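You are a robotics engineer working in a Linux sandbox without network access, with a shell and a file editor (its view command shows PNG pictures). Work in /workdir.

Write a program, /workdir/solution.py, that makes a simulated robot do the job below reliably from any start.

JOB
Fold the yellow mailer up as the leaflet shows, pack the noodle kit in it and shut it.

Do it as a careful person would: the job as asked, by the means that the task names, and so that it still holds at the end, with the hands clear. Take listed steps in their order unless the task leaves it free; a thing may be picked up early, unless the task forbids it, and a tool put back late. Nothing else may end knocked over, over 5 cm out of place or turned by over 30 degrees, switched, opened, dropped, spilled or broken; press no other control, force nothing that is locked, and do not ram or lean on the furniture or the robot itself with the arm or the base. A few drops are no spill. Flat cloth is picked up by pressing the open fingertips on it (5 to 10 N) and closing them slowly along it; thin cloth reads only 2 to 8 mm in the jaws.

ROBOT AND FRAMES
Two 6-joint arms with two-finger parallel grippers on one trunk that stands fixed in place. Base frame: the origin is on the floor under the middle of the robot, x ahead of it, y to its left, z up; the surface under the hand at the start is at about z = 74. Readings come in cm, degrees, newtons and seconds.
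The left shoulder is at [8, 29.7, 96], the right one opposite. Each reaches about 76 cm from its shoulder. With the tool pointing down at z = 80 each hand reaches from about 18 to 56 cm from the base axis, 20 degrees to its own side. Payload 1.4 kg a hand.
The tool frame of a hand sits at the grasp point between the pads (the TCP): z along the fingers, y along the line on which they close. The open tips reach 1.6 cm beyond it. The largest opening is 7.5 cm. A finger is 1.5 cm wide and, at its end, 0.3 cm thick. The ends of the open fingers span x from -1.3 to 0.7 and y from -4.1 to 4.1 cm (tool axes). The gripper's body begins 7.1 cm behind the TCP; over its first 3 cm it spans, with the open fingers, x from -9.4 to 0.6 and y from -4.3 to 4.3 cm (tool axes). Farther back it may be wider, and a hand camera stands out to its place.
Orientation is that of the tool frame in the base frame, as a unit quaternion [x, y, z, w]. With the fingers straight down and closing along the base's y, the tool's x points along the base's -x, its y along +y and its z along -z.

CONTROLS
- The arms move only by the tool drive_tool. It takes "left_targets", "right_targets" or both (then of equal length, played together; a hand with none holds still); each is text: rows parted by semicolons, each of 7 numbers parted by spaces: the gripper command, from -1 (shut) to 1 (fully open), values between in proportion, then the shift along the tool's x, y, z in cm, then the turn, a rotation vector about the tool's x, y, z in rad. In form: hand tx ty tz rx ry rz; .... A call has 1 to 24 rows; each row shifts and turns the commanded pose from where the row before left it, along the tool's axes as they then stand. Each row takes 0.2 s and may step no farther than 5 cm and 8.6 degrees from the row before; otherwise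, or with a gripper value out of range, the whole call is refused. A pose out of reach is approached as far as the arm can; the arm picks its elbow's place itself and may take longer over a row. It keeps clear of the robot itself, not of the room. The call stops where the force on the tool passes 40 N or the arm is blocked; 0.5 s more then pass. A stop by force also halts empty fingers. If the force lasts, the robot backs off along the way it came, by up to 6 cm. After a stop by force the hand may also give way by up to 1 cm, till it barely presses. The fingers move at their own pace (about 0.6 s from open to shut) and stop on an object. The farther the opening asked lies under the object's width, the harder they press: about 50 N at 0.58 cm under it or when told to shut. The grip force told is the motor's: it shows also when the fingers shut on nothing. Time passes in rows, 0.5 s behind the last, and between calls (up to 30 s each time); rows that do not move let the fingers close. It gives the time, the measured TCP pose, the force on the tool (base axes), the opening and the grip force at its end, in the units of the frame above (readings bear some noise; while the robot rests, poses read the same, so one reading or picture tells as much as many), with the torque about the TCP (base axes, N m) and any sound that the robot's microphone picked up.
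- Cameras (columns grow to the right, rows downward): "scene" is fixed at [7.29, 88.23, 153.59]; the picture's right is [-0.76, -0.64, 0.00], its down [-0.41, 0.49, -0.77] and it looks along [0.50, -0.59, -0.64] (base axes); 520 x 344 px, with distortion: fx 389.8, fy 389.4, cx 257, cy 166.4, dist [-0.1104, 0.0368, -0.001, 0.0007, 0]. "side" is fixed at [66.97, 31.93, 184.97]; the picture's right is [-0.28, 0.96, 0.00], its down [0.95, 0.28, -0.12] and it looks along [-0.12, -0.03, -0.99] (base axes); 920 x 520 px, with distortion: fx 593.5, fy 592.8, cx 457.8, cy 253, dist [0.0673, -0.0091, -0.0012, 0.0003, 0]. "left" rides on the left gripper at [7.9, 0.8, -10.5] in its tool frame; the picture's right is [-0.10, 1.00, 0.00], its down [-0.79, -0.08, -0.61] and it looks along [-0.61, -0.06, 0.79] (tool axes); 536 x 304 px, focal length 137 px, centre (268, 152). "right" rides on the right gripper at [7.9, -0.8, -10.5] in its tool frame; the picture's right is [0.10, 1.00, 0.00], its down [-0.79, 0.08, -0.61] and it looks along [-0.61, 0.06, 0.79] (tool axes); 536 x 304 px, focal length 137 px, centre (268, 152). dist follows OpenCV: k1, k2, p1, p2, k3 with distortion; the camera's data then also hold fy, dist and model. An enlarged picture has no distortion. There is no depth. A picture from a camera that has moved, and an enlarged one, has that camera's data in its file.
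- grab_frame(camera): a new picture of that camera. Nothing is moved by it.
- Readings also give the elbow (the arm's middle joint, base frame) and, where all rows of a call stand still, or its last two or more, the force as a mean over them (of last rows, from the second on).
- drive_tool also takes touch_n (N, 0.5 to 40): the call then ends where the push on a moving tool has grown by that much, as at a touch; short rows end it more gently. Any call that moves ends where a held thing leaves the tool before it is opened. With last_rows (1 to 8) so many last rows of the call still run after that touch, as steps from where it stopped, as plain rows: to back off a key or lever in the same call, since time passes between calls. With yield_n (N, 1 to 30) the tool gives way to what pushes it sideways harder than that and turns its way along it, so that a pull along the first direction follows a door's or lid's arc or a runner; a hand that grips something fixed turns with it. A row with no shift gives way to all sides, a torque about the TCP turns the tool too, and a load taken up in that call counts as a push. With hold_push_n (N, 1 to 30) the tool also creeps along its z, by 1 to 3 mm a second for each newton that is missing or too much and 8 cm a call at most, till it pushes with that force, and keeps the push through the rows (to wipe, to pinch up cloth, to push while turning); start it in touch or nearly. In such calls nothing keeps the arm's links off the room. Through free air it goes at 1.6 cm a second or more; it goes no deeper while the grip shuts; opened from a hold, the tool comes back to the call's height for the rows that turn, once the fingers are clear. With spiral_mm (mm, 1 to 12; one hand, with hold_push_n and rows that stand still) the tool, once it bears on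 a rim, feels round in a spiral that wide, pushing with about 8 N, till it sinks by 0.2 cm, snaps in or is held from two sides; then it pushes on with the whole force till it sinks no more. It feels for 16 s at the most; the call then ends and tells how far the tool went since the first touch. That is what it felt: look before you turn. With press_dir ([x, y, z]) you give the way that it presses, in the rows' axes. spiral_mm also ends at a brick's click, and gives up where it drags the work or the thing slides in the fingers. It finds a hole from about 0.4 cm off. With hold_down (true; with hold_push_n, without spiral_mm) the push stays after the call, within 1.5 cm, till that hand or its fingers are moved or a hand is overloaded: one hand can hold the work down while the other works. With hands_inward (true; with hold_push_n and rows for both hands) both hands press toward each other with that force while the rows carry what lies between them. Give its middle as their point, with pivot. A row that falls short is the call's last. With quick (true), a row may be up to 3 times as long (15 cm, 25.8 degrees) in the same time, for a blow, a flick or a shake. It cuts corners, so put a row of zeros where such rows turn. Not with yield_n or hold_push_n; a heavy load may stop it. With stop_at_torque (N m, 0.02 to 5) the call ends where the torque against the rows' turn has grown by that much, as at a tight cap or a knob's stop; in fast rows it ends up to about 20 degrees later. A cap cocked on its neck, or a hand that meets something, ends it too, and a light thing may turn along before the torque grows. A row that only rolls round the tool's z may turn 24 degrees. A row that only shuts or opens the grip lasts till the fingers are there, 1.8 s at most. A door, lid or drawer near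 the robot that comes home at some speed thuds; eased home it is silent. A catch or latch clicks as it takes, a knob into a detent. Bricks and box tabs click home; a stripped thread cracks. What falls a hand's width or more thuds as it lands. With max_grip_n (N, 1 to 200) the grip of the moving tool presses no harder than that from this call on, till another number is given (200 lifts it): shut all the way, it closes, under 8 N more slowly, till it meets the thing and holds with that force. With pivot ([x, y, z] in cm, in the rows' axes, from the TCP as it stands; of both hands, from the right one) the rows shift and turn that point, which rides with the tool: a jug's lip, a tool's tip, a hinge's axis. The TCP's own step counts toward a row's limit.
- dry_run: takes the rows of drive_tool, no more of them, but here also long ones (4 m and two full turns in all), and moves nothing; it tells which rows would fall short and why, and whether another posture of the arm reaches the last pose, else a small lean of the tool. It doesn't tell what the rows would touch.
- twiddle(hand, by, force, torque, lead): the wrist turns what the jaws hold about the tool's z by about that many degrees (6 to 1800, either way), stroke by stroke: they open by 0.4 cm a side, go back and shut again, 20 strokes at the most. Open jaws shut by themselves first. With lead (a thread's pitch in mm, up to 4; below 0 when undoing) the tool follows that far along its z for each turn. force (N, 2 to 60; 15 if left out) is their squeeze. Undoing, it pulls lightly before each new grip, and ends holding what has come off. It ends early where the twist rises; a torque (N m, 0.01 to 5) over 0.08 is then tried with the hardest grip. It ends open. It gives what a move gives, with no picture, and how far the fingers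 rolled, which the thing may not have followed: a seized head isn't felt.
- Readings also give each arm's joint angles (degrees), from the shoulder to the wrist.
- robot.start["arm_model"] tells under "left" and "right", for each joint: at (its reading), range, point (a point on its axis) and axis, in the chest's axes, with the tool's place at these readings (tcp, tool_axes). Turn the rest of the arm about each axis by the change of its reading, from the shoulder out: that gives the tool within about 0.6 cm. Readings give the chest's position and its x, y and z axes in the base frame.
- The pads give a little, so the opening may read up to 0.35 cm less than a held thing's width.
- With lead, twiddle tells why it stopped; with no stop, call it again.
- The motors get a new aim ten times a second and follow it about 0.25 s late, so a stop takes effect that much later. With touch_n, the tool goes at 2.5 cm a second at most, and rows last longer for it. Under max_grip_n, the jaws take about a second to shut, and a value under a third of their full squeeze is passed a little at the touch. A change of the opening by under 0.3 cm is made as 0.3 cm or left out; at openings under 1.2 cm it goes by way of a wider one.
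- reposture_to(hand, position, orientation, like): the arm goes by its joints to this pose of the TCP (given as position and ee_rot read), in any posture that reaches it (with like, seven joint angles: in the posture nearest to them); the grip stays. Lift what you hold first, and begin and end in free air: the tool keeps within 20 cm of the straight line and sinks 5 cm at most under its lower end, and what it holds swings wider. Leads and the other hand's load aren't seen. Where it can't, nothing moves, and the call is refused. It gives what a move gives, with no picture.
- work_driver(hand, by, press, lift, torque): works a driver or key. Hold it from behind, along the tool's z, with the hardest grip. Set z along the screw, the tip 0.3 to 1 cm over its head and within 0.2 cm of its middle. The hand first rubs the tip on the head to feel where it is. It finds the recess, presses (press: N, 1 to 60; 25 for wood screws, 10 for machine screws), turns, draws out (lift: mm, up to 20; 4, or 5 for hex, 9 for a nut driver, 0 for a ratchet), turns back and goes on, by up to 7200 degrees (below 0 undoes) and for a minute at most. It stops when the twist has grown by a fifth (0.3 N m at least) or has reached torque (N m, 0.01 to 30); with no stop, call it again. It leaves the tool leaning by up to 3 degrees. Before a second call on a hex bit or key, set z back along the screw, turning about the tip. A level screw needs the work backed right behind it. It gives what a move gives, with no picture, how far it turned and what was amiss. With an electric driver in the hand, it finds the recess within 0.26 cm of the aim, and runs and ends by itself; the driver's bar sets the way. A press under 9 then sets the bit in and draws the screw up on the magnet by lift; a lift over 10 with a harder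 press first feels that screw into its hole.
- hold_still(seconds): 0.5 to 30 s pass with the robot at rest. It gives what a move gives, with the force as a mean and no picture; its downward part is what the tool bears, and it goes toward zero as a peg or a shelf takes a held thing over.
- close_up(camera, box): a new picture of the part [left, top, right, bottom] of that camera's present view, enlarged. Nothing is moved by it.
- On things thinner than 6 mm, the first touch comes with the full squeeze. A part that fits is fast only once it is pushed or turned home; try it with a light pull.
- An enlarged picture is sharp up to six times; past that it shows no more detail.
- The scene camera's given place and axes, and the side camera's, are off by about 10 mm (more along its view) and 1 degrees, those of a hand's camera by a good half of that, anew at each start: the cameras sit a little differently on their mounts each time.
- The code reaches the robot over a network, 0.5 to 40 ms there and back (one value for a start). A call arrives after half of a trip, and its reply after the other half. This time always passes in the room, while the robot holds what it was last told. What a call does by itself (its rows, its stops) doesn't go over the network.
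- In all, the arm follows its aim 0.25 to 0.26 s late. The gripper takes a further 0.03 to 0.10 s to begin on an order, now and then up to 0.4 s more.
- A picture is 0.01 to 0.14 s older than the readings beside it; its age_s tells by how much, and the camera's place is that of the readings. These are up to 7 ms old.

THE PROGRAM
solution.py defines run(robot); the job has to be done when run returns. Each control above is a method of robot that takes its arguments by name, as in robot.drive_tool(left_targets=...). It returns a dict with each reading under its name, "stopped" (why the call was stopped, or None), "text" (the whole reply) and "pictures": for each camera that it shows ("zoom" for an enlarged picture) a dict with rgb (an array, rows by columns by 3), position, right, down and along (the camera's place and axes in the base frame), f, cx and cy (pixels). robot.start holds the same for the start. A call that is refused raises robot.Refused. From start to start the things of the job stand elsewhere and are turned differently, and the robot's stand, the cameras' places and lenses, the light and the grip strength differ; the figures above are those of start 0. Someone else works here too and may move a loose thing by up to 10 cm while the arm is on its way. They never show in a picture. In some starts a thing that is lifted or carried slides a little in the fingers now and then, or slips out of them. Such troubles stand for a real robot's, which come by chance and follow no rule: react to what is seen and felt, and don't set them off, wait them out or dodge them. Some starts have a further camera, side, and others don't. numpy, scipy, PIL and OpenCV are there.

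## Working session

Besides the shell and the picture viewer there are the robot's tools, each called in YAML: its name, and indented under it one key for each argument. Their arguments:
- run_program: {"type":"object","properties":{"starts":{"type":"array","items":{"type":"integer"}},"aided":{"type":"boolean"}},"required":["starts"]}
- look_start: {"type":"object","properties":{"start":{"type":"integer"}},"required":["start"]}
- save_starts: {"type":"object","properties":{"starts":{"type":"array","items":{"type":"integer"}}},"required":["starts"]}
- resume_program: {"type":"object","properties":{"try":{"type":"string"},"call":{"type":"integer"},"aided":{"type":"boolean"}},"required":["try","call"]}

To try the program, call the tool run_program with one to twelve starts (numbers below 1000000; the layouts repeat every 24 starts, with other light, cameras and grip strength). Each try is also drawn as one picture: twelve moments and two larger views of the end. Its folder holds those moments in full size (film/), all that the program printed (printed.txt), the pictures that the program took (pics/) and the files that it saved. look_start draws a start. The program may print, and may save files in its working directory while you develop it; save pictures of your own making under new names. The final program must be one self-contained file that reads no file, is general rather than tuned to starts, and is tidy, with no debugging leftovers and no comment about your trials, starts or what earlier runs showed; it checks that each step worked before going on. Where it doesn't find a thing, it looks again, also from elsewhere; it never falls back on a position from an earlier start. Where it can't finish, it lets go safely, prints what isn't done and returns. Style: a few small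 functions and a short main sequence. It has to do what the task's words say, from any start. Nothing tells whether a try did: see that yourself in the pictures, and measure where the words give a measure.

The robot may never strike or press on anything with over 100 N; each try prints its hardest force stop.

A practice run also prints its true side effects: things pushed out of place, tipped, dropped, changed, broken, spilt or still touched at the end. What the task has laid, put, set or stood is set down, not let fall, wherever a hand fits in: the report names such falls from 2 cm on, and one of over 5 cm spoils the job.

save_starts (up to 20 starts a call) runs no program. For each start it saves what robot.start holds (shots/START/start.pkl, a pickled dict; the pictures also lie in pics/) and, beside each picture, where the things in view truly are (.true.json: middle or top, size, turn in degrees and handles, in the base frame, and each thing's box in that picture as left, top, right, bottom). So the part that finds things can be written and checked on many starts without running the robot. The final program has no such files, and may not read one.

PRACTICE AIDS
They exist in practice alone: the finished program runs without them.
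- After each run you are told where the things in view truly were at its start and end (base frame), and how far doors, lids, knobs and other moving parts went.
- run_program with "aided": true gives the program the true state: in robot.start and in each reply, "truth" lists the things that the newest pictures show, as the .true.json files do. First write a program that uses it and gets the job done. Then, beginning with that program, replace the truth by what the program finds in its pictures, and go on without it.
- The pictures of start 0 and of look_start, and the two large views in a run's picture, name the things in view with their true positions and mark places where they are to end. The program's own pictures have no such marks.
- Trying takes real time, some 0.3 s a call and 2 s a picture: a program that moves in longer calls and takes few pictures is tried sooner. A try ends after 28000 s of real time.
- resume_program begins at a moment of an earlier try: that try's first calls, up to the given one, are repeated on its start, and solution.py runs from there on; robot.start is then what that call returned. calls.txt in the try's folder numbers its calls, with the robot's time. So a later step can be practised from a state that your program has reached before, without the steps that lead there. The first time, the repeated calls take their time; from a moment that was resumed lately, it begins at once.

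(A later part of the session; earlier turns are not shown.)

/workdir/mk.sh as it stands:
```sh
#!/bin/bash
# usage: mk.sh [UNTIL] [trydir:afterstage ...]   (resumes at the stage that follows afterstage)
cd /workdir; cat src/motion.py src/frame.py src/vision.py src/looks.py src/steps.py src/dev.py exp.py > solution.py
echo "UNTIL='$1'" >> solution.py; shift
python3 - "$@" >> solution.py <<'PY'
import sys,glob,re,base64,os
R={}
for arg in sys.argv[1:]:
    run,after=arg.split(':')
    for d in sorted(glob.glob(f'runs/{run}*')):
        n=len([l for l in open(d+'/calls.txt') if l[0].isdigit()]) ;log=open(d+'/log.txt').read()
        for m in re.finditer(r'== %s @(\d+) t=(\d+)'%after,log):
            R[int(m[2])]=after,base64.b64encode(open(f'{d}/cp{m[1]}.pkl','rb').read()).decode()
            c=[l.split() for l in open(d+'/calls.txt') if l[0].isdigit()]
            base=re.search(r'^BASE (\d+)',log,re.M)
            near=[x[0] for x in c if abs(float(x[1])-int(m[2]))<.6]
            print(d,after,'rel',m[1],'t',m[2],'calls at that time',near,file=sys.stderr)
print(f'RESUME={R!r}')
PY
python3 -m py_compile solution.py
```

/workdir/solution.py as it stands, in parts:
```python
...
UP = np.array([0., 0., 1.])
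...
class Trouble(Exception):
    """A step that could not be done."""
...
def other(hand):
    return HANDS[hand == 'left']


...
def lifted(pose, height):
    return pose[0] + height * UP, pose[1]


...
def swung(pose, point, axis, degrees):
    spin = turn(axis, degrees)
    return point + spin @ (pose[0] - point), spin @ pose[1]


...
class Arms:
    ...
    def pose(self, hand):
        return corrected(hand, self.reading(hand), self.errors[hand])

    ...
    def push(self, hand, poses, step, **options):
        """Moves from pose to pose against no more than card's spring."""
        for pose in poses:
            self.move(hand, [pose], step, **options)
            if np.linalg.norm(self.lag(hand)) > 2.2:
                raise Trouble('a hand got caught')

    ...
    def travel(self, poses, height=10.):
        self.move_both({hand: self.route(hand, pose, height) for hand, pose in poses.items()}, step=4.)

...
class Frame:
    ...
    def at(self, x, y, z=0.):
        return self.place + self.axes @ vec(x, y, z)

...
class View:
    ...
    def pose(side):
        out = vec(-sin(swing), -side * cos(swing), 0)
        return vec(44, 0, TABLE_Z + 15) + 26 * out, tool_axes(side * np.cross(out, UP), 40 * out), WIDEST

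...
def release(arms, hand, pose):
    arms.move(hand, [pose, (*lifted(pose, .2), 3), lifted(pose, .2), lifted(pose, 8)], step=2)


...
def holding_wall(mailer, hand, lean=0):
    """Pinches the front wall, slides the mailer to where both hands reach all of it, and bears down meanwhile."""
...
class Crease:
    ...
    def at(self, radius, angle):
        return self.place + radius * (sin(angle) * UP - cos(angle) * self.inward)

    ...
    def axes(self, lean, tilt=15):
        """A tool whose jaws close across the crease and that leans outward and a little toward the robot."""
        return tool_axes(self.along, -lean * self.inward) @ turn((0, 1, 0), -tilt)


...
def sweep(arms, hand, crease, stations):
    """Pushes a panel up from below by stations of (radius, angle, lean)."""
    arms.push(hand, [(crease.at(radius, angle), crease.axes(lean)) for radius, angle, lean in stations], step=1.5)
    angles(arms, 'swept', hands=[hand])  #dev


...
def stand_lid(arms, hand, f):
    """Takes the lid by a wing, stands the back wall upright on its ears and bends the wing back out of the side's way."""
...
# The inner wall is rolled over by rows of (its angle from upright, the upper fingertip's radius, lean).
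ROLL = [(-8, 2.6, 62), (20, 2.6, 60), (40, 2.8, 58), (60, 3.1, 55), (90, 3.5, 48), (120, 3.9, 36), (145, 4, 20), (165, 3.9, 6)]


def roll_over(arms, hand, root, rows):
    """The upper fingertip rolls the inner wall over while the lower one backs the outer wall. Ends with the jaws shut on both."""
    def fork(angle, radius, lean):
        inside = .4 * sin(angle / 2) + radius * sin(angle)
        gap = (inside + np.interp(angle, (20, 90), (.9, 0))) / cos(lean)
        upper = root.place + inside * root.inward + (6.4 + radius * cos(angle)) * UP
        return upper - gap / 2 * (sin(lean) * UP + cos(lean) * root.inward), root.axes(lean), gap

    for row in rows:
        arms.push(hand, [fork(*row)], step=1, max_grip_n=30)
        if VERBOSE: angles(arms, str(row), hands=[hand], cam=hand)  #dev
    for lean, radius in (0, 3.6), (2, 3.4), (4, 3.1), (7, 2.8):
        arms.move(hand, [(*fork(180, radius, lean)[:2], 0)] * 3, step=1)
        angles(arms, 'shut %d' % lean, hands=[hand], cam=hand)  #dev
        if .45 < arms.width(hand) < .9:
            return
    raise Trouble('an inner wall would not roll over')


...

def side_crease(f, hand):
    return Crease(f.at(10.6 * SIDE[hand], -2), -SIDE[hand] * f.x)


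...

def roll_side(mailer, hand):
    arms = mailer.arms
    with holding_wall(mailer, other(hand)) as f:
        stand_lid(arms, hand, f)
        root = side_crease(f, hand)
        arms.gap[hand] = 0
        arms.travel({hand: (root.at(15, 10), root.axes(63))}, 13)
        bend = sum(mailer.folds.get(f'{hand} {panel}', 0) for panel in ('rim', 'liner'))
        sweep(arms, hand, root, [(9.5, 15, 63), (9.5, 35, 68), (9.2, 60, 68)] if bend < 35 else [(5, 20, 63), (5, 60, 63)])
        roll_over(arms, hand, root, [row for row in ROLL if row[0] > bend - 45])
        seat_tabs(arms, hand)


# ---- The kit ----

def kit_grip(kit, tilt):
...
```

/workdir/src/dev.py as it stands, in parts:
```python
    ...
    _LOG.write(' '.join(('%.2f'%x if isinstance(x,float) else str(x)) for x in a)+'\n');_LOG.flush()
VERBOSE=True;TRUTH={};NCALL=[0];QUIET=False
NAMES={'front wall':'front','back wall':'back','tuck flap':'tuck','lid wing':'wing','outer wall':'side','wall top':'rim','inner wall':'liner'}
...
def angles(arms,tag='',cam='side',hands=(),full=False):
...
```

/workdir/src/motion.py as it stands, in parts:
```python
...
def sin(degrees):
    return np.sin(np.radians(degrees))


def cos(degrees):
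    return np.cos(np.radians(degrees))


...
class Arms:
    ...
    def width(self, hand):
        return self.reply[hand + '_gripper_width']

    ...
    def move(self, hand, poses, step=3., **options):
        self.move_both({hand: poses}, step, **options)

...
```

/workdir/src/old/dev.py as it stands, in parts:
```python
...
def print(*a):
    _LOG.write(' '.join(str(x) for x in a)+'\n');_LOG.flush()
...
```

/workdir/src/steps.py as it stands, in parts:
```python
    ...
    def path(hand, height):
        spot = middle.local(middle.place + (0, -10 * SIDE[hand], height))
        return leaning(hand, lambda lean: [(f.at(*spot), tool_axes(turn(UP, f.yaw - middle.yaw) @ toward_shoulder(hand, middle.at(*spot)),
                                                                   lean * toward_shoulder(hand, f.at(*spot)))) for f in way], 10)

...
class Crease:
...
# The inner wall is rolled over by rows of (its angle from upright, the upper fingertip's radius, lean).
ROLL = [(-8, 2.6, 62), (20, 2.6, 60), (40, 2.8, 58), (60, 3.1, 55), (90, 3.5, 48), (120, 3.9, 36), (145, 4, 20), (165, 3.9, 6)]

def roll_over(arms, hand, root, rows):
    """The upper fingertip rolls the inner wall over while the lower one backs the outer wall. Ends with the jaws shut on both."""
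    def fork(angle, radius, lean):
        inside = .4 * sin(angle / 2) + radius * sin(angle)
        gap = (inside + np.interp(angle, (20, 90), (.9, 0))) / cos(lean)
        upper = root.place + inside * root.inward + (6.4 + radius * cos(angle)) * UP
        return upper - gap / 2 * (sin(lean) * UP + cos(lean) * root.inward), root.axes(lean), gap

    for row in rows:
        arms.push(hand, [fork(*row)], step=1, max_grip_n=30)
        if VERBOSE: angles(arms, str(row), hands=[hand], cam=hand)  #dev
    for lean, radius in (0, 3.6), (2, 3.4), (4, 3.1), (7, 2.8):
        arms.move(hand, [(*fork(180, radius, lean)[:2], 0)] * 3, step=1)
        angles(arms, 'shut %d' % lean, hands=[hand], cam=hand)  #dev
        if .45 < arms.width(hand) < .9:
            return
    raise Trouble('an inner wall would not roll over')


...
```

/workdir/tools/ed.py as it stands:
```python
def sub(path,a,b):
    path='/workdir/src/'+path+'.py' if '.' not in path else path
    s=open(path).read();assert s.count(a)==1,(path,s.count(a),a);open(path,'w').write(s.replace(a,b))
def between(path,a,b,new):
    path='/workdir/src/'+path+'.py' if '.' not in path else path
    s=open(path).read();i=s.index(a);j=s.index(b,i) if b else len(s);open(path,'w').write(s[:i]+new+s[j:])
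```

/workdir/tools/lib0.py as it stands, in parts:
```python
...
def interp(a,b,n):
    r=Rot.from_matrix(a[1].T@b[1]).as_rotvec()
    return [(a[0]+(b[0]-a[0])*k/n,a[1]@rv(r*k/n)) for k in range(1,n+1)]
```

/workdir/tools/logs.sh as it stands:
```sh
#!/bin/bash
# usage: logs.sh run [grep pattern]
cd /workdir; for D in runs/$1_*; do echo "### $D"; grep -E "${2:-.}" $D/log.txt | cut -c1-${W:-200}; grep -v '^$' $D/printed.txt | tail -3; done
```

resume_program:
  try: "125_start5"
  call: 589
  aided: true

```text
start 5: the program ran to its end; ended at 1138 s after 42 calls; force stops 0; side effects: none; picture: runs/126_start5/film.png
truly, at the start (base frame, cm): yellow mailer middle [47.0, 17.9, 74.1], turned -79.0 degrees; noodle kit middle [55.2, -10.6, 76.0], turned 151.0 degrees; yellow mailer inside top [47.4, 18.0, 74.2], turned -79.0 degrees; yellow mailer left front ear middle [35.0, 29.1, 74.1], turned to -0.0 degrees (shut 90.0, open 0.0); yellow mailer front wall middle [37.5, 16.0, 74.1], turned to 0.0 degrees (shut 90.0, open 0.0); yellow mailer left outer wall middle [44.3, 31.4, 74.1], turned to 0.0 degrees (shut 90.0, open 0.0); yellow mailer left wall top middle [43.6, 34.6, 74.1], turned to 0.0 degrees (shut 90.0, open 0.0); yellow mailer left inner wall middle [43.0, 37.9, 74.1], turned to 0.0 degrees (shut 90.0, open 0.0); yellow mailer right front ear middle [40.3, 3.0, 74.1], turned to -0.0 degrees (shut 90.0, open 0.0); yellow mailer left back ear middle [53.7, 32.9, 74.1], turned to 0.0 degrees (shut 90.0, open 0.0); yellow mailer back wall middle [56.5, 19.9, 74.1], turned to -0.0 degrees (shut 90.0, open 0.0); yellow mailer right outer wall middle [49.7, 4.5, 74.1], turned to 0.0 degrees (shut 90.0, open 0.0); yellow mailer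 right wall top middle [50.4, 1.3, 74.1], turned to -0.0 degrees (shut 90.0, open 0.0); yellow mailer right back ear middle [59.0, 6.8, 74.1], turned to 0.0 degrees (shut 90.0, open 0.0); yellow mailer right inner wall middle [51.0, -2.0, 74.1], turned to -0.0 degrees (shut 90.0, open 0.0); yellow mailer left lid wing middle [63.7, 33.7, 74.1], turned to 0.0 degrees (shut 90.0, open 0.0)
truly, at the end (base frame, cm): yellow mailer middle [42.2, 0.2, 74.1], turned -89.0 degrees; noodle kit middle [41.5, -0.5, 76.1], turned -88.0 degrees; yellow mailer left wall top middle [42.1, 10.5, 80.3], turned to 87.9 degrees (shut 90.0, open 0.0); yellow mailer right wall top middle [42.4, -10.2, 80.3], turned to 88.9 degrees (shut 90.0, open 0.0); yellow mailer left outer wall middle [42.1, 10.8, 77.2], turned to 89.6 degrees (shut 90.0, open 0.0); yellow mailer left inner wall middle [42.1, 10.2, 77.3], turned to 91.4 degrees (shut 90.0, open 0.0); yellow mailer left lid wing middle [42.0, 9.9, 77.7], turned to 89.9 degrees (shut 90.0, open 0.0); yellow mailer right outer wall middle [42.4, -10.4, 77.2], turned to 89.6 degrees (shut 90.0, open 0.0); yellow mailer right lid wing middle [42.3, -9.6, 77.7], turned to 89.1 degrees (shut 90.0, open 0.0); yellow mailer right inner wall middle [42.4, -9.9, 77.3], turned to 90.5 degrees (shut 90.0, open 0.0); yellow mailer lid middle [42.3, 0.2, 80.1], turned to 91.5 degrees (shut 90.0, open 0.0); yellow mailer back wall middle [48.8, 0.2, 77.2], turned to 90.3 degrees (shut 90.0, open 0.0); yellow mailer tuck flap middle [35.8, 0.1, 77.1], turned to 88.1 degrees (shut 90.0, open 0.0); yellow mailer front wall middle [35.6, 0.1, 77.2], turned to 89.4 degrees (shut 90.0, open 0.0)
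truly, parts that move: yellow mailer left front ear turns from 90 (shut) to 0 (open) degrees: -0 at the start, -0 to 89.6 on the way, 89.6 at the end; yellow mailer front wall turns from 90 (shut) to 0 (open) degrees: 0 at the start, 0 to 89.8 on the way, 89.4 at the end; yellow mailer left outer wall turns from 90 (shut) to 0 (open) degrees: 0 at the start, 0 to 89.6 on the way, 89.6 at the end; yellow mailer left wall top turns from 90 (shut) to 0 (open) degrees: 0 at the start, 0 to 88.1 on the way, 87.9 at the end; yellow mailer left inner wall turns from 90 (shut) to 0 (open) degrees: 0 at the start, 0 to 91.7 on the way, 91.4 at the end; yellow mailer right front ear turns from 90 (shut) to 0 (open) degrees: -0 at the start, -0 to 89.6 on the way, 89.6 at the end; yellow mailer left back ear turns from 90 (shut) to 0 (open) degrees: 0 at the start, 0 to 0 on the way, 0 at the end; yellow mailer back wall turns from 90 (shut) to 0 (open) degrees: -0 at the start, -0 to 91.2 on the way, 90.3 at the end
```

resume_program:
  try: "124_start3"
  call: 549
  aided: true

```text
start 3: the program ran to its end; ended at 1155 s after 109 calls; force stops 0; side effects: none; picture: runs/127_start3/film.png
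truly, at the start (base frame, cm): yellow mailer middle [38.8, 31.9, 74.1], turned -113.0 degrees; noodle kit middle [38.3, 3.0, 75.9], turned -150.0 degrees; yellow mailer inside top [39.2, 31.8, 74.2], turned -113.0 degrees; yellow mailer front wall middle [29.9, 35.6, 74.1], turned to 0.0 degrees (shut 90.0, open 0.0); yellow mailer right front ear middle [24.8, 23.3, 74.1], turned to -0.0 degrees (shut 90.0, open 0.0); yellow mailer right outer wall middle [33.5, 19.3, 74.1], turned to 0.0 degrees (shut 90.0, open 0.0); yellow mailer right wall top middle [32.2, 16.2, 74.1], turned to 0.0 degrees (shut 90.0, open 0.0); yellow mailer left front ear middle [35.1, 47.9, 74.1], turned to -0.0 degrees (shut 90.0, open 0.0); yellow mailer right inner wall middle [30.9, 13.2, 74.1], turned to 0.0 degrees (shut 90.0, open 0.0); yellow mailer back wall middle [47.7, 28.2, 74.1], turned to -0.0 degrees (shut 90.0, open 0.0); yellow mailer left outer wall middle [44.1, 44.5, 74.1], turned to 0.0 degrees (shut 90.0, open 0.0); yellow mailer right back ear middle [42.4, 15.9, 74.1], turned to 0.0 degrees (shut 90.0, open 0.0); yellow mailer left wall top middle [45.4, 47.6, 74.1], turned to 0.0 degrees (shut 90.0, open 0.0); yellow mailer left back ear middle [52.7, 40.5, 74.1], turned to 0.0 degrees (shut 90.0, open 0.0); yellow mailer left inner wall middle [46.6, 50.6, 74.1], turned to 0.0 degrees (shut 90.0, open 0.0); yellow mailer lid middle [56.6, 24.5, 74.1], turned to 0.0 degrees (shut 90.0, open 0.0)
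truly, at the end (base frame, cm): yellow mailer middle [42.2, 0.5, 74.1], turned -86.0 degrees; noodle kit middle [41.7, -0.1, 76.1], turned -85.0 degrees; yellow mailer left lid wing middle [46.6, 11.8, 87.1], turned to 55.7 degrees (shut 90.0, open 0.0); yellow mailer right lid wing middle [47.8, -9.9, 87.1], turned to 66.0 degrees (shut 90.0, open 0.0); yellow mailer left wall top middle [41.6, 10.8, 80.3], turned to 87.6 degrees (shut 90.0, open 0.0); yellow mailer right wall top middle [42.9, -9.9, 80.4], turned to 75.0 degrees (shut 90.0, open 0.0); yellow mailer left outer wall middle [41.6, 11.1, 77.2], turned to 89.6 degrees (shut 90.0, open 0.0); yellow mailer left inner wall middle [41.6, 10.5, 77.3], turned to 91.7 degrees (shut 90.0, open 0.0); yellow mailer right outer wall middle [42.9, -10.1, 77.2], turned to 89.5 degrees (shut 90.0, open 0.0); yellow mailer right inner wall middle [42.9, -9.4, 77.4], turned to 100.2 degrees (shut 90.0, open 0.0); yellow mailer right front ear middle [39.2, -10.1, 77.1], turned to 89.6 degrees (shut 90.0, open 0.0); yellow mailer lid middle [49.2, 0.9, 86.8], turned to -1.3 degrees (shut 90.0, open 0.0); yellow mailer tuck flap middle [48.4, 0.9, 95.8], turned to 24.7 degrees (shut 90.0, open 0.0); yellow mailer back wall middle [48.9, 0.9, 77.2], turned to 88.8 degrees (shut 90.0, open 0.0); yellow mailer front wall middle [35.6, 0.1, 77.2], turned to 89.5 degrees (shut 90.0, open 0.0)
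truly, parts that move: yellow mailer front wall turns from 90 (shut) to 0 (open) degrees: 0 at the start, 0 to 90.7 on the way, 89.5 at the end; yellow mailer right front ear turns from 90 (shut) to 0 (open) degrees: -0 at the start, -0 to 90.3 on the way, 89.6 at the end; yellow mailer right outer wall turns from 90 (shut) to 0 (open) degrees: 0 at the start, 0 to 90.4 on the way, 89.5 at the end; yellow mailer right wall top turns from 90 (shut) to 0 (open) degrees: 0 at the start, 0 to 103.3 on the way, 75 at the end; yellow mailer left front ear turns from 90 (shut) to 0 (open) degrees: -0 at the start, -0 to 90.1 on the way, 89.6 at the end; yellow mailer right inner wall turns from 90 (shut) to 0 (open) degrees: 0 at the start, 0 to 102.9 on the way, 100.2 at the end; yellow mailer back wall turns from 90 (shut) to 0 (open) degrees: -0 at the start, -0 to 91.5 on the way, 88.8 at the end; yellow mailer left outer wall turns from 90 (shut) to 0 (open) degrees: 0 at the start, 0 to 90.4 on the way, 89.6 at the end
```

```bash
cd /workdir; W=170 tools/logs.sh 126; W=170 tools/logs.sh 127
```

```text
### runs/126_start5
#3 (1.1, 100, 3.5, 0, 0.7): M(42.0 0.1 -89 0) Lli=91 Lri=88 Lsi=90 Lwi=90 RFea=90 Rli=90 Rri=89 Rsi=90 Rwi=88 ba=91 fr=89 li=3 tu=106  | r(1.3 4.7 18.6) lag(0.1 -0.0 0.4)
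#5 (20, 110, 3.5, 0): li=18 tu=117  | r(1.2 1.5 16.5) lag(0.2 -0.6 0.2) F(-0 1 3) w3.43
#7 (40, 116, 3.5, 0): li=40 tu=122  | r(1.1 -1.0 13.3) lag(0.2 -0.2 0.3) F(-1 -1 4) w3.92
#9 (55, 120, 3.5, 8): LFea=90 li=54  | r(1.2 -2.1 10.9) lag(0.3 -0.5 0.2) F(-0 -2 2) w4.48
#11 (66, 120, 3.5, 14): M(42.3 0.2 -89 0) li=67 tu=118  | r(1.3 -2.8 8.9) lag(0.1 -0.2 0.2) F(-1 -0 2) w4.91
#13 (73, 115, 3, 15): li=72 tu=113  | r(1.2 -3.1 8.1) lag(0.1 -0.4 0.2) F(-0 -2 3) w5.24
#15 press 8.8: li=70 tu=102  | r(1.2 -3.7 8.8) lag(0.1 -1.2 0.0) F(-0 -0 0) w7.49
#17 press 8.5: li=73  | r(1.2 -3.8 8.5) lag(0.1 -1.0 0.0) F(0 0 2) w7.48
#19 press 8.2: li=76 tu=100  | r(1.2 -3.9 8.1) lag(0.1 -0.9 0.1) F(1 0 2) w7.48
#21 press 7.9: li=78  | r(1.2 -4.0 7.8) lag(0.1 -0.8 0.1) F(0 0 2) w7.48
#23 press 7.6: li=82 tu=97  | r(1.2 -4.1 7.5) lag(0.1 -0.8 0.1) F(0 -0 3) w7.48
#25 press 7.3: li=84 tu=95  | r(1.2 -4.1 7.2) lag(0.1 -0.8 0.1) F(-0 0 2) w7.48
#27 press 7.0: li=86 tu=93  | r(1.2 -4.1 7.0) lag(0.1 -0.7 0.0) F(0 1 3) w7.48
#29 press 6.7: li=89 tu=91  | r(1.2 -4.1 6.7) lag(0.1 -0.8 0.0) F(-0 1 1) w7.48
#31 press 6.4: li=91 tu=89  | r(1.2 -4.1 6.4) lag(0.1 -0.8 0.0) F(1 -1 6) w7.48
#33 press 6.1:  | r(1.2 -4.1 6.3) lag(0.1 -0.8 -0.2) F(3 -2 8) w7.46
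#35 press 5.8:  | r(1.2 -4.1 6.2) lag(0.1 -0.8 -0.4) F(5 -5 15) w7.43
#42 LOOK 0.98 (42.1 0.3 -89) err(-0.1 0.1 -0.4) ba=91/90 fr=90/89 LFea=89/90 Lli=91/91 Lri=87/88 Lsi=92/90 Lwi=90/90 li=88/92 RFea=89/90 Rli=90/90 Rri=88/89 Rsi=89/90 Rwi
== shut @42 t=1138
### runs/127_start3
#7 LOOK 1.06 (41.8 0.0 -90) err(-0.3 0.1 -0.7) ba=87/87 fr=92/90 LBea=89/90 LFea=89/90 Lli=95/92 Lri=91/88 Lsi=94/90 Lwi=0/-4 RFea=89/89 Rsi=34/34? tu=24/22?
#10 wing held: M(42.1 -0.1 -89 0) LBea=90 LFea=90 Lli=92 Lri=88 Lsi=90 RBea=92 Rsi=34 ba=88 fr=90  | r(13.3 6.8 13.5) lag(-0.1 0.2 0.0) F(-0 -0 1) w0.14
#12 wing back: Rwi=-18 ba=90  | r(13.1 7.2 13.5) lag(-0.0 -0.3 -0.0) F(-0 -2 0) w0.14
#14 stood: Lwi=-4 RFea=89 Rwi=-4  | r(17.6 6.7 17.5) lag(-0.1 0.1 0.1) F(1 0 1) w4.05
#19 swept: Rsi=61  | r(15.1 -2.6 7.8) lag(-0.1 0.2 0.1) F(-0 1 -1)
#21 (-8, 2.6, 62): Rli=2 Rri=2 Rsi=88  | r(11.1 -2.6 8.3) lag(-0.1 0.2 0.2) F(0 0 -0) w1.05
#23 (20, 2.6, 60): Rli=10 Rri=12 Rsi=90  | r(10.5 -2.6 7.4) lag(-0.1 0.2 -0.2) F(1 -1 2) w3.67
#25 (40, 2.8, 58): Rli=13 Rri=26  | r(9.8 -2.5 6.8) lag(-0.0 0.1 -0.3) F(2 -0 1) w4.90
#27 (60, 3.1, 55): Rri=44  | r(9.1 -2.5 5.9) lag(0.1 0.1 -0.3) F(1 1 2) w5.68
#29 (90, 3.5, 48): Rri=76  | r(8.7 -2.5 4.4) lag(-0.2 0.1 -0.1) F(1 -0 1) w5.68
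#31 (120, 3.9, 36): Rli=16 Rri=103  | r(8.7 -2.4 3.3) lag(-0.2 0.0 -0.2) F(3 1 2) w4.42
#33 (145, 4, 20): Rli=45  | r(9.1 -2.3 2.6) lag(-0.1 -0.1 0.0) F(0 -1 0) w2.72
#35 (165, 3.9, 6): Rli=60  | r(9.6 -2.3 2.6) lag(0.1 -0.1 -0.0) F(1 -1 1) w1.60
#37 shut 0: M(42.1 -0.1 -89 1) RBea=90 Rli=65 Rri=100  | r(9.7 -2.3 2.8) lag(0.5 -0.1 0.0) F(1 -1 -3) w1.50
#39 shut 2: M(42.1 -0.1 -89 0) Rli=76 Rri=92  | r(9.9 -2.2 2.8) lag(0.3 -0.2 0.2) F(-1 2 -3) w1.33
#41 shut 4: M(42.0 -0.2 -90 1) Rli=101 Rri=75  | r(10.1 -2.1 3.1) lag(0.0 0.0 0.2) F(-4 2 -6) w0.82
#46 down 0.3:  | r(10.2 -2.2 2.8) lag(-0.0 0.0 -0.1) F(-0 -0 1) w0.82
#48 down 0.6: M(42.0 -0.2 -90 0)  | r(10.2 -2.1 2.7) lag(-0.0 0.0 -0.3) F(-0 -0 7) w0.82
#50 down 0.9:  | r(10.2 -2.1 2.6) lag(-0.1 0.0 -0.4) F(2 -2 11) w0.82
#52 down 1.2:  | r(10.2 -2.1 2.3) lag(-0.1 0.0 -0.4) F(1 -2 13) w0.85
#54 down 1.5:  | r(10.2 -2.1 2.1) lag(-0.0 0.0 -0.5) F(1 -2 13) w0.85
#61 LOOK 0.91 (41.7 -0.0 -90) err(-0.3 0.2 -0.2) RBea=0/90 Rli=95/103 Rri=84/74 Rsi=90/90 Rwi=0/-4
== right side @61 t=1048
#65 KIT [ 62.82 -24.25 183.34] score 3063/4819 err [0.12 0.15] -1 75.90 0
#68 kit gripped: Rli=103 tu=21  | r(23.9 21.0 1.4) lag(0.2 -0.2 -0.1) F(-0 -2 2) w5.58
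#71 kit over:  | r(0.1 -1.2 2.9) lag(-0.3 0.4 -0.1) F(-0 -0 -2) w5.58
kit [40.7, -0.8, 77.3] -89.00 8 seen local [ 0.6 -1.3  0. ] 1.00
#74 kit in: M(41.4 0.0 -92 0) fr=87  | r(0.2 -0.3 12.3) lag(-0.2 0.1 0.3) F(-0 -0 -1) w7.48
kit [40.8, -0.6, 76.1] -91.00 0 seen local [ 0.62 -0.58  0.  ] 1.00
#80 LOOK 0.92 (40.9 0.2 -92) err(-0.5 0.2 -0.3) ba=84/89 fr=91/87 li=3/-1 RBea=0/90? Rwi=0/-4
== pack @80 t=1085
#83 wings pinched: M(41.0 0.0 -92 0) Lwi=-0 Rwi=-0  | l(-13.5 6.7 13.3) lag(0.0 -0.1 0.2) F(1 -1 1) w0.14 | r(13.0 6.6 13.3) lag(0.1 -0.2 0.2) F(1 1 2) w0.14
#86 wings in: Lwi=100 Rwi=99 tu=14  | l(-9.3 3.2 13.2) lag(-0.1 -0.2 -0.0) F(-1 -1 0) w0.14 | r(9.0 3.0 13.3) lag(-0.1 -0.0 -0.1) F(1 1 1) w0.14
#91 LOOK 0.92 (40.4 0.2 -92) err(-0.3 0.3 0.2) Lwi=48/56 RBea=0/90? Rwi=57/55
== wings @91 t=1112
#98 LOOK 1.07 (41.1 -0.0 -91) err(-0.4 0.2 -0.7) fr=92/90 RBea=0/90? tu=25/21
#102 pressed: M(42.5 0.9 -83 0) Lwi=56 Rli=100 Rwi=114 fr=89 li=-2 tu=22  | r(8.5 3.0 13.0) lag(-0.5 0.3 0.4) F(5 -1 1) w2.01
#109 LOOK 0.94 (42.2 0.7 -87) err(0.0 0.2 -0.8) Lsi=94/90 RBea=0/90? Rwi=59/66 tu=23/25
TROUBLE right wing
```

```bash
cd /workdir; python3 - <<'E'
from PIL import Image
import glob
im=Image.open('runs/126_start5/film.png');print(im.size)
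w,h=im.size;im.crop((0,int(h*.55),w,h)).resize((int(w*.7),int(h*.45*.7))).save('v/a.png')
E
cat > t.py <<'E'
import sys;sys.path.insert(0,'tools')
from ed import *
sub('steps','(145, 4, 20), (165, 3.9, 6)]','(142, 4.1, 16), (158, 4.2, -9)]')
sub('steps','''(inside + np.interp(angle, (20, 90), (.9, 0))) / cos(lean)''','''(inside + np.interp(angle, (20, 90), (.9, 0)) + 4 * max(0, -sin(lean))) / cos(lean)''')
sub('steps','''    for lean, radius in (0, 3.6), (2, 3.4), (4, 3.1), (7, 2.8):
        arms.move(hand, [(*fork(180, radius, lean)[:2], 0)] * 3, step=1)
        angles(arms, 'shut %d' % lean, hands=[hand], cam=hand)  #dev
        if .45 < arms.width(hand) < .9:
''','''    for lean in 2 * (-9, -7, -5, -3, -1, 1):
        arms.move(hand, [(*fork(180, 4.1, lean)[:2], 0)] * 3, step=1)
        angles(arms, 'shut %d' % lean, hands=[hand], cam=hand)  #dev
        if .45 < arms.width(hand) < .72:
''')
E
python3 t.py; sed -i 's/VERBOSE=True/VERBOSE=False/' src/dev.py; ./mk.sh 'right side' '124_start3:left side' '119_start5:right up'
```

```text
(1280, 1000)runs/124_start3 left side rel 55 t 975 calls at that time ['546', '547', '548', '549']
runs/119_start5 right up rel 401 t 761 calls at that time ['398', '399', '400', '401']
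```

View /workdir/v/a.png

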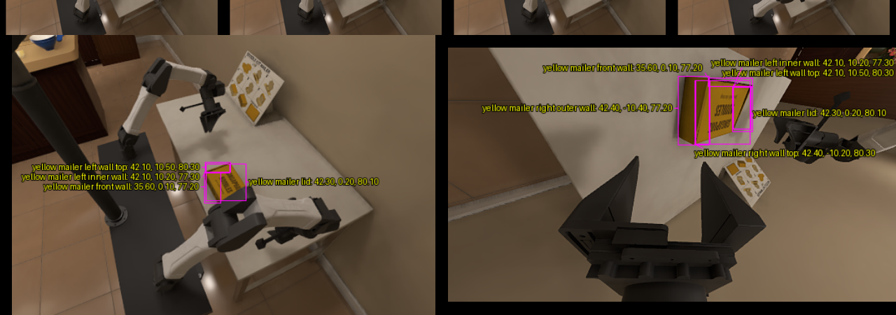

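resume_program:
  try: "124_start3"
  call: 549
  aided: true

```text
start 3: the program ran to its end; ended at 1048 s after 53 calls; force stops 0; side effects: none; picture: runs/128_start3/film.png
truly, at the start (base frame, cm): yellow mailer middle [38.8, 31.9, 74.1], turned -113.0 degrees; noodle kit middle [38.3, 3.0, 75.9], turned -150.0 degrees; yellow mailer inside top [39.2, 31.8, 74.2], turned -113.0 degrees; yellow mailer front wall middle [29.9, 35.6, 74.1], turned to 0.0 degrees (shut 90.0, open 0.0); yellow mailer right front ear middle [24.8, 23.3, 74.1], turned to -0.0 degrees (shut 90.0, open 0.0); yellow mailer right outer wall middle [33.5, 19.3, 74.1], turned to 0.0 degrees (shut 90.0, open 0.0); yellow mailer right wall top middle [32.2, 16.2, 74.1], turned to 0.0 degrees (shut 90.0, open 0.0); yellow mailer left front ear middle [35.1, 47.9, 74.1], turned to -0.0 degrees (shut 90.0, open 0.0); yellow mailer right inner wall middle [30.9, 13.2, 74.1], turned to 0.0 degrees (shut 90.0, open 0.0); yellow mailer back wall middle [47.7, 28.2, 74.1], turned to -0.0 degrees (shut 90.0, open 0.0); yellow mailer left outer wall middle [44.1, 44.5, 74.1], turned to 0.0 degrees (shut 90.0, open 0.0); yellow mailer right back ear middle [42.4, 15.9, 74.1], turned to 0.0 degrees (shut 90.0, open 0.0); yellow mailer left wall top middle [45.4, 47.6, 74.1], turned to 0.0 degrees (shut 90.0, open 0.0); yellow mailer left back ear middle [52.7, 40.5, 74.1], turned to 0.0 degrees (shut 90.0, open 0.0); yellow mailer left inner wall middle [46.6, 50.6, 74.1], turned to 0.0 degrees (shut 90.0, open 0.0); yellow mailer lid middle [56.6, 24.5, 74.1], turned to 0.0 degrees (shut 90.0, open 0.0)
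truly, at the end (base frame, cm): yellow mailer middle [42.1, -0.1, 74.1], turned -89.0 degrees; noodle kit middle [62.7, -24.4, 75.9], turned -176.0 degrees; yellow mailer inside top [42.5, -0.1, 74.2], turned -89.0 degrees; yellow mailer left lid wing middle [48.8, 12.1, 87.0], turned to -3.8 degrees (shut 90.0, open 0.0); yellow mailer right lid wing middle [49.2, -12.1, 87.0], turned to -4.7 degrees (shut 90.0, open 0.0); yellow mailer left wall top middle [41.9, 10.3, 80.3], turned to 87.8 degrees (shut 90.0, open 0.0); yellow mailer right wall top middle [42.3, -10.5, 80.4], turned to 73.1 degrees (shut 90.0, open 0.0); yellow mailer left outer wall middle [41.9, 10.5, 77.2], turned to 89.6 degrees (shut 90.0, open 0.0); yellow mailer left inner wall middle [41.9, 10.0, 77.3], turned to 91.9 degrees (shut 90.0, open 0.0); yellow mailer right outer wall middle [42.3, -10.7, 77.2], turned to 89.7 degrees (shut 90.0, open 0.0); yellow mailer right back ear middle [45.9, -10.4, 77.0], turned to 89.6 degrees (shut 90.0, open 0.0); yellow mailer right inner wall middle [42.3, -10.2, 77.4], turned to 105.7 degrees (shut 90.0, open 0.0); yellow mailer right front ear middle [38.7, -10.5, 77.0], turned to 89.6 degrees (shut 90.0, open 0.0); yellow mailer lid middle [48.8, 0.0, 86.8], turned to -1.1 degrees (shut 90.0, open 0.0); yellow mailer tuck flap middle [48.0, 0.0, 95.9], turned to 20.6 degrees (shut 90.0, open 0.0); yellow mailer back wall middle [48.7, 0.0, 77.2], turned to 90.0 degrees (shut 90.0, open 0.0)
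truly, parts that move: yellow mailer front wall turns from 90 (shut) to 0 (open) degrees: 0 at the start, 0 to 90.3 on the way, 90.1 at the end; yellow mailer right front ear turns from 90 (shut) to 0 (open) degrees: -0 at the start, -0 to 90.3 on the way, 89.6 at the end; yellow mailer right outer wall turns from 90 (shut) to 0 (open) degrees: 0 at the start, 0 to 90.4 on the way, 89.7 at the end; yellow mailer right wall top turns from 90 (shut) to 0 (open) degrees: 0 at the start, 0 to 103.4 on the way, 73.1 at the end; yellow mailer left front ear turns from 90 (shut) to 0 (open) degrees: -0 at the start, -0 to 89.6 on the way, 89.6 at the end; yellow mailer right inner wall turns from 90 (shut) to 0 (open) degrees: 0 at the start, 0 to 107.1 on the way, 105.7 at the end; yellow mailer back wall turns from 90 (shut) to 0 (open) degrees: -0 at the start, -0 to 90.3 on the way, 90 at the end; yellow mailer left outer wall turns from 90 (shut) to 0 (open) degrees: 0 at the start, 0 to 89.6 on the way, 89.6 at the end
```

resume_program:
  try: "119_start5"
  call: 401
  aided: true

```text
start 5: the program ran to its end; ended at 832 s after 53 calls; force stops 0; side effects: none; picture: runs/129_start5/film.png
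truly, at the start (base frame, cm): yellow mailer middle [47.0, 17.9, 74.1], turned -79.0 degrees; noodle kit middle [55.2, -10.6, 76.0], turned 151.0 degrees; yellow mailer inside top [47.4, 18.0, 74.2], turned -79.0 degrees; yellow mailer left front ear middle [35.0, 29.1, 74.1], turned to -0.0 degrees (shut 90.0, open 0.0); yellow mailer front wall middle [37.5, 16.0, 74.1], turned to 0.0 degrees (shut 90.0, open 0.0); yellow mailer left outer wall middle [44.3, 31.4, 74.1], turned to 0.0 degrees (shut 90.0, open 0.0); yellow mailer left wall top middle [43.6, 34.6, 74.1], turned to 0.0 degrees (shut 90.0, open 0.0); yellow mailer left inner wall middle [43.0, 37.9, 74.1], turned to 0.0 degrees (shut 90.0, open 0.0); yellow mailer right front ear middle [40.3, 3.0, 74.1], turned to -0.0 degrees (shut 90.0, open 0.0); yellow mailer left back ear middle [53.7, 32.9, 74.1], turned to 0.0 degrees (shut 90.0, open 0.0); yellow mailer back wall middle [56.5, 19.9, 74.1], turned to -0.0 degrees (shut 90.0, open 0.0); yellow mailer right outer wall middle [49.7, 4.5, 74.1], turned to 0.0 degrees (shut 90.0, open 0.0); yellow mailer right wall top middle [50.4, 1.3, 74.1], turned to -0.0 degrees (shut 90.0, open 0.0); yellow mailer right back ear middle [59.0, 6.8, 74.1], turned to 0.0 degrees (shut 90.0, open 0.0); yellow mailer right inner wall middle [51.0, -2.0, 74.1], turned to -0.0 degrees (shut 90.0, open 0.0); yellow mailer left lid wing middle [63.7, 33.7, 74.1], turned to 0.0 degrees (shut 90.0, open 0.0)
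truly, at the end (base frame, cm): yellow mailer middle [42.5, -0.6, 74.1], turned -93.0 degrees; noodle kit middle [62.3, -24.8, 75.9], turned -176.0 degrees; yellow mailer inside top [42.9, -0.7, 74.2], turned -93.0 degrees; yellow mailer right inner wall middle [41.7, -19.3, 79.5], turned to 0.6 degrees (shut 90.0, open 0.0); yellow mailer right lid wing middle [49.5, -13.1, 87.0], turned to 0.3 degrees (shut 90.0, open 0.0); yellow mailer right wall top middle [41.8, -16.6, 77.6], turned to 0.7 degrees (shut 90.0, open 0.0); yellow mailer left wall top middle [43.2, 13.7, 79.2], turned to 52.8 degrees (shut 90.0, open 0.0); yellow mailer left lid wing middle [50.6, 11.1, 87.0], turned to -0.1 degrees (shut 90.0, open 0.0); yellow mailer left inner wall middle [43.1, 10.7, 80.3], turned to 59.6 degrees (shut 90.0, open 0.0); yellow mailer right outer wall middle [42.0, -13.8, 75.8], turned to 33.1 degrees (shut 90.0, open 0.0); yellow mailer left outer wall middle [43.1, 11.9, 76.5], turned to 51.7 degrees (shut 90.0, open 0.0); yellow mailer right back ear middle [45.9, -11.1, 77.3], turned to 91.1 degrees (shut 90.0, open 0.0); yellow mailer right front ear middle [38.3, -10.8, 77.2], turned to 90.1 degrees (shut 90.0, open 0.0); yellow mailer left back ear middle [46.9, 9.6, 77.3], turned to 87.7 degrees (shut 90.0, open 0.0); yellow mailer left front ear middle [39.3, 9.9, 77.2], turned to 89.3 degrees (shut 90.0, open 0.0); yellow mailer lid middle [50.1, -1.0, 86.8], turned to 0.2 degrees (shut 90.0, open 0.0)
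truly, parts that move: yellow mailer left front ear turns from 90 (shut) to 0 (open) degrees: -0 at the start, -0 to 90.1 on the way, 89.3 at the end; yellow mailer front wall turns from 90 (shut) to 0 (open) degrees: 0 at the start, 0 to 89.1 on the way, 87.7 at the end; yellow mailer left outer wall turns from 90 (shut) to 0 (open) degrees: 0 at the start, 0 to 90.4 on the way, 51.7 at the end; yellow mailer left wall top turns from 90 (shut) to 0 (open) degrees: 0 at the start, 0 to 103.8 on the way, 52.8 at the end; yellow mailer left inner wall turns from 90 (shut) to 0 (open) degrees: 0 at the start, 0 to 107.3 on the way, 59.6 at the end; yellow mailer right front ear turns from 90 (shut) to 0 (open) degrees: -0 at the start, -0 to 90.2 on the way, 90.1 at the end; yellow mailer left back ear turns from 90 (shut) to 0 (open) degrees: 0 at the start, 0 to 90.6 on the way, 87.7 at the end; yellow mailer back wall turns from 90 (shut) to 0 (open) degrees: -0 at the start, -0 to 91.5 on the way, 85.8 at the end
```

```bash
cd /workdir; W=170 tools/logs.sh 128 'shut|down|heard|rouble|ROUBLE|!'; W=170 tools/logs.sh 129 'shut|down|heard|rouble|ROUBLE|!'
```

```text
### runs/128_start3
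#29 shut -9: Rli=105 Rri=76 Rsi=90 li=-4  | r(10.3 -2.3 2.8) lag(0.3 0.1 -0.4) F(1 -1 10) w0.85
#31 shut -7:  | r(10.3 -2.3 2.7) lag(0.2 0.1 -0.4) F(3 -4 10) w0.75
#33 shut -5:  | r(10.3 -2.3 2.7) lag(0.2 0.0 -0.4) F(3 -5 13) w0.65
#38 down 0.3: Rli=107 Rri=73  | r(10.2 -2.3 2.7) lag(0.2 0.0 -0.3) F(3 -0 9) w0.65
#40 down 0.6:  | r(10.2 -2.3 2.7) lag(0.2 0.1 -0.6) F(3 -0 16) w0.65
#42 down 0.9:  | r(10.2 -2.4 2.6) lag(0.1 0.1 -0.8) F(4 -4 21) w0.65
#44 down 1.2:  | r(10.2 -2.4 2.5) lag(0.1 0.1 -1.0) F(5 -4 26) w0.61
#46 down 1.5:  | r(10.3 -2.4 2.4) lag(0.1 0.2 -1.2) F(2 -2 29) w0.61
### runs/129_start5
#29 shut -9: Lli=106 Lri=74 Lsi=90  | l(-10.6 -2.6 2.8) lag(-0.4 -0.3 -0.4) F(-0 0 10) w0.88
#31 shut -7:  | l(-10.4 -2.6 2.7) lag(-0.6 -0.2 -0.4) F(-3 -4 10) w0.73
#33 shut -5:  | l(-10.4 -2.6 2.7) lag(-0.5 -0.3 -0.4) F(-5 -5 10) w0.63
#38 down 0.3:  | l(-10.3 -2.6 2.7) lag(-0.1 -0.0 -0.3) F(-3 -3 8) w0.62
#40 down 0.6:  | l(-10.3 -2.6 2.7) lag(-0.1 -0.0 -0.6) F(-3 -6 14) w0.62
#42 down 0.9:  | l(-10.3 -2.8 2.6) lag(-0.1 0.0 -0.8) F(-3 -3 20) w0.62
#44 down 1.2:  | l(-10.3 -2.8 2.5) lag(-0.1 0.0 -1.0) F(-3 -4 24) w0.62
#46 down 1.5:  | l(-10.4 -2.8 2.4) lag(-0.0 0.1 -1.2) F(-4 -4 30) w0.62
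TROUBLE left side
```

```bash
cd /workdir; cat > t.py <<'E'
import sys;sys.path.insert(0,'tools')
from ed import *
between('steps','def roll_over(','def side_crease','''def roll_over(arms, hand, root):
    """The upper fingertip rolls the inner wall over while the lower one backs the outer wall. Gives the pose of the jaws, shut on both."""
    def fork(angle, radius, lean):
        inside = .4 * sin(angle / 2) + radius * sin(angle)
        gap = (inside + np.interp(angle, (20, 90), (.9, 0)) + 4 * max(0, -sin(lean))) / cos(lean)
        upper = root.place + inside * root.inward + (6.4 + radius * cos(angle)) * UP
        return upper - gap / 2 * (sin(lean) * UP + cos(lean) * root.inward), root.axes(lean), gap

    for row in ROLL:
        arms.push(hand, [fork(*row)], step=1, max_grip_n=30)
        if VERBOSE: angles(arms, str(row), hands=[hand], cam=hand)  #dev
    for _ in range(3):
        arms.move(hand, [(*fork(180, 3.9, lean)[:2], 0) for lean in (-9, -9, -9, -6, -3, 0, 2, 2)], step=1)
        angles(arms, 'shut', hands=[hand], cam=hand)  #dev
        if .45 < arms.width(hand) < .75:
            return arms.pose(hand)
    raise Trouble('an inner wall would not roll over')


def seat_tabs(arms, hand, pose, clicked):
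    """Eases the grip on both walls of a side and strokes the inner one down, rocking a little, till its tabs click home."""
    for grip in (12, 7):
        arms.move(hand, [pose] * 5, max_grip_n=grip)
    for depth, rock in (.3, 0), (.6, 0), (.8, 0), (1, -2.5), (1.1, 2.5), (1.2, -4), (1.3, 4), (1.5, 0):
        if clicked():
            break
        arms.move(hand, [swung(lifted(pose, -depth), pose[0], pose[1][:, 0], rock)])
        angles(arms, 'down %.1f' % depth, hands=[hand], cam=hand)  #dev
    release(arms, hand, arms.pose(hand))


''')
sub('steps','ROLL = [(-8, 2.6, 62), (20,','ROLL = [(20,')
between('steps','def roll_side(','# ---- The kit','''def roll_side(mailer, hand):
    """Swings a side up and rolls its inner wall over the ears into the slots."""
    arms, clicks = mailer.arms, mailer.arms.clicks
    with holding_wall(mailer, other(hand)) as f:
        stand_lid(arms, hand, f)
        root = side_crease(f, hand)
        arms.gap[hand] = 0
        arms.travel({hand: (root.at(15, 10), root.axes(63))}, 13)
        sweep(arms, hand, root, [(9.5, 15, 63), (9.5, 38, 68), (5, 38, 66), (5, 60, 65), (5.2, 80, 62)])
        seat_tabs(arms, hand, roll_over(arms, hand, root), lambda: arms.clicks > clicks)
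    if arms.clicks == clicks:
        raise Trouble('the tabs did not click home')


''')
E
python3 t.py; sed -i 's/VERBOSE=False/VERBOSE=True/' src/dev.py; ./mk.sh 'right side' '128_start3:right side' '119_start5:right up'; python3 - <<'E'
s=open('/workdir/solution.py').read()
s=s.replace("1048: ('right side'","1048: ('left side'")
open('/workdir/solution.py','w').write(s)
E
grep -c "1048: ('left side'" solution.py
```

```text
1runs/128_start3 right side rel 53 t 1048 calls at that time ['599', '600', '601', '602']
runs/119_start5 right up rel 401 t 761 calls at that time ['398', '399', '400', '401']
```

resume_program:
  try: "128_start3"
  call: 602
  aided: true

```text
start 3: the program ran to its end; ended at 1117 s after 52 calls; force stops 0; side effects: none; picture: runs/130_start3/film.png
truly, at the start (base frame, cm): yellow mailer middle [38.8, 31.9, 74.1], turned -113.0 degrees; noodle kit middle [38.3, 3.0, 75.9], turned -150.0 degrees; yellow mailer inside top [39.2, 31.8, 74.2], turned -113.0 degrees; yellow mailer front wall middle [29.9, 35.6, 74.1], turned to 0.0 degrees (shut 90.0, open 0.0); yellow mailer right front ear middle [24.8, 23.3, 74.1], turned to -0.0 degrees (shut 90.0, open 0.0); yellow mailer right outer wall middle [33.5, 19.3, 74.1], turned to 0.0 degrees (shut 90.0, open 0.0); yellow mailer right wall top middle [32.2, 16.2, 74.1], turned to 0.0 degrees (shut 90.0, open 0.0); yellow mailer left front ear middle [35.1, 47.9, 74.1], turned to -0.0 degrees (shut 90.0, open 0.0); yellow mailer right inner wall middle [30.9, 13.2, 74.1], turned to 0.0 degrees (shut 90.0, open 0.0); yellow mailer back wall middle [47.7, 28.2, 74.1], turned to -0.0 degrees (shut 90.0, open 0.0); yellow mailer left outer wall middle [44.1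, 44.5, 74.1], turned to 0.0 degrees (shut 90.0, open 0.0); yellow mailer right back ear middle [42.4, 15.9, 74.1], turned to 0.0 degrees (shut 90.0, open 0.0); yellow mailer left wall top middle [45.4, 47.6, 74.1], turned to 0.0 degrees (shut 90.0, open 0.0); yellow mailer left back ear middle [52.7, 40.5, 74.1], turned to 0.0 degrees (shut 90.0, open 0.0); yellow mailer left inner wall middle [46.6, 50.6, 74.1], turned to 0.0 degrees (shut 90.0, open 0.0); yellow mailer lid middle [56.6, 24.5, 74.1], turned to 0.0 degrees (shut 90.0, open 0.0)
truly, at the end (base frame, cm): yellow mailer middle [41.8, -0.2, 74.1], turned -89.0 degrees; noodle kit middle [62.7, -24.4, 75.9], turned -176.0 degrees; yellow mailer inside top [42.2, -0.2, 74.2], turned -89.0 degrees; yellow mailer left lid wing middle [48.6, 12.0, 87.0], turned to -3.8 degrees (shut 90.0, open 0.0); yellow mailer right lid wing middle [49.2, -12.2, 87.0], turned to -5.4 degrees (shut 90.0, open 0.0); yellow mailer left wall top middle [41.6, 10.2, 80.3], turned to 87.6 degrees (shut 90.0, open 0.0); yellow mailer right wall top middle [42.0, -10.6, 80.3], turned to 88.2 degrees (shut 90.0, open 0.0); yellow mailer left outer wall middle [41.6, 10.4, 77.2], turned to 89.6 degrees (shut 90.0, open 0.0); yellow mailer left inner wall middle [41.6, 9.9, 77.3], turned to 91.7 degrees (shut 90.0, open 0.0); yellow mailer right outer wall middle [42.0, -10.8, 77.2], turned to 89.6 degrees (shut 90.0, open 0.0); yellow mailer right inner wall middle [42.0, -10.4, 77.3], turned to 92.2 degrees (shut 90.0, open 0.0); yellow mailer lid middle [48.7, -0.1, 86.8], turned to -1.4 degrees (shut 90.0, open 0.0); yellow mailer tuck flap middle [48.0, -0.1, 95.9], turned to 20.5 degrees (shut 90.0, open 0.0); yellow mailer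 back wall middle [48.5, -0.1, 77.2], turned to 89.6 degrees (shut 90.0, open 0.0); yellow mailer front wall middle [35.3, -0.3, 77.2], turned to 90.3 degrees (shut 90.0, open 0.0)
truly, parts that move: yellow mailer front wall turns from 90 (shut) to 0 (open) degrees: 0 at the start, 0 to 90.9 on the way, 90.3 at the end; yellow mailer right front ear turns from 90 (shut) to 0 (open) degrees: -0 at the start, -0 to 90.3 on the way, 89.6 at the end; yellow mailer right outer wall turns from 90 (shut) to 0 (open) degrees: 0 at the start, 0 to 90.4 on the way, 89.6 at the end; yellow mailer right wall top turns from 90 (shut) to 0 (open) degrees: 0 at the start, 0 to 103.4 on the way, 88.2 at the end; yellow mailer left front ear turns from 90 (shut) to 0 (open) degrees: -0 at the start, -0 to 89.6 on the way, 89.6 at the end; yellow mailer right inner wall turns from 90 (shut) to 0 (open) degrees: 0 at the start, 0 to 115.6 on the way, 92.2 at the end; yellow mailer back wall turns from 90 (shut) to 0 (open) degrees: -0 at the start, -0 to 90.5 on the way, 89.6 at the end; yellow mailer left outer wall turns from 90 (shut) to 0 (open) degrees: 0 at the start, 0 to 89.6 on the way, 89.6 at the end
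```

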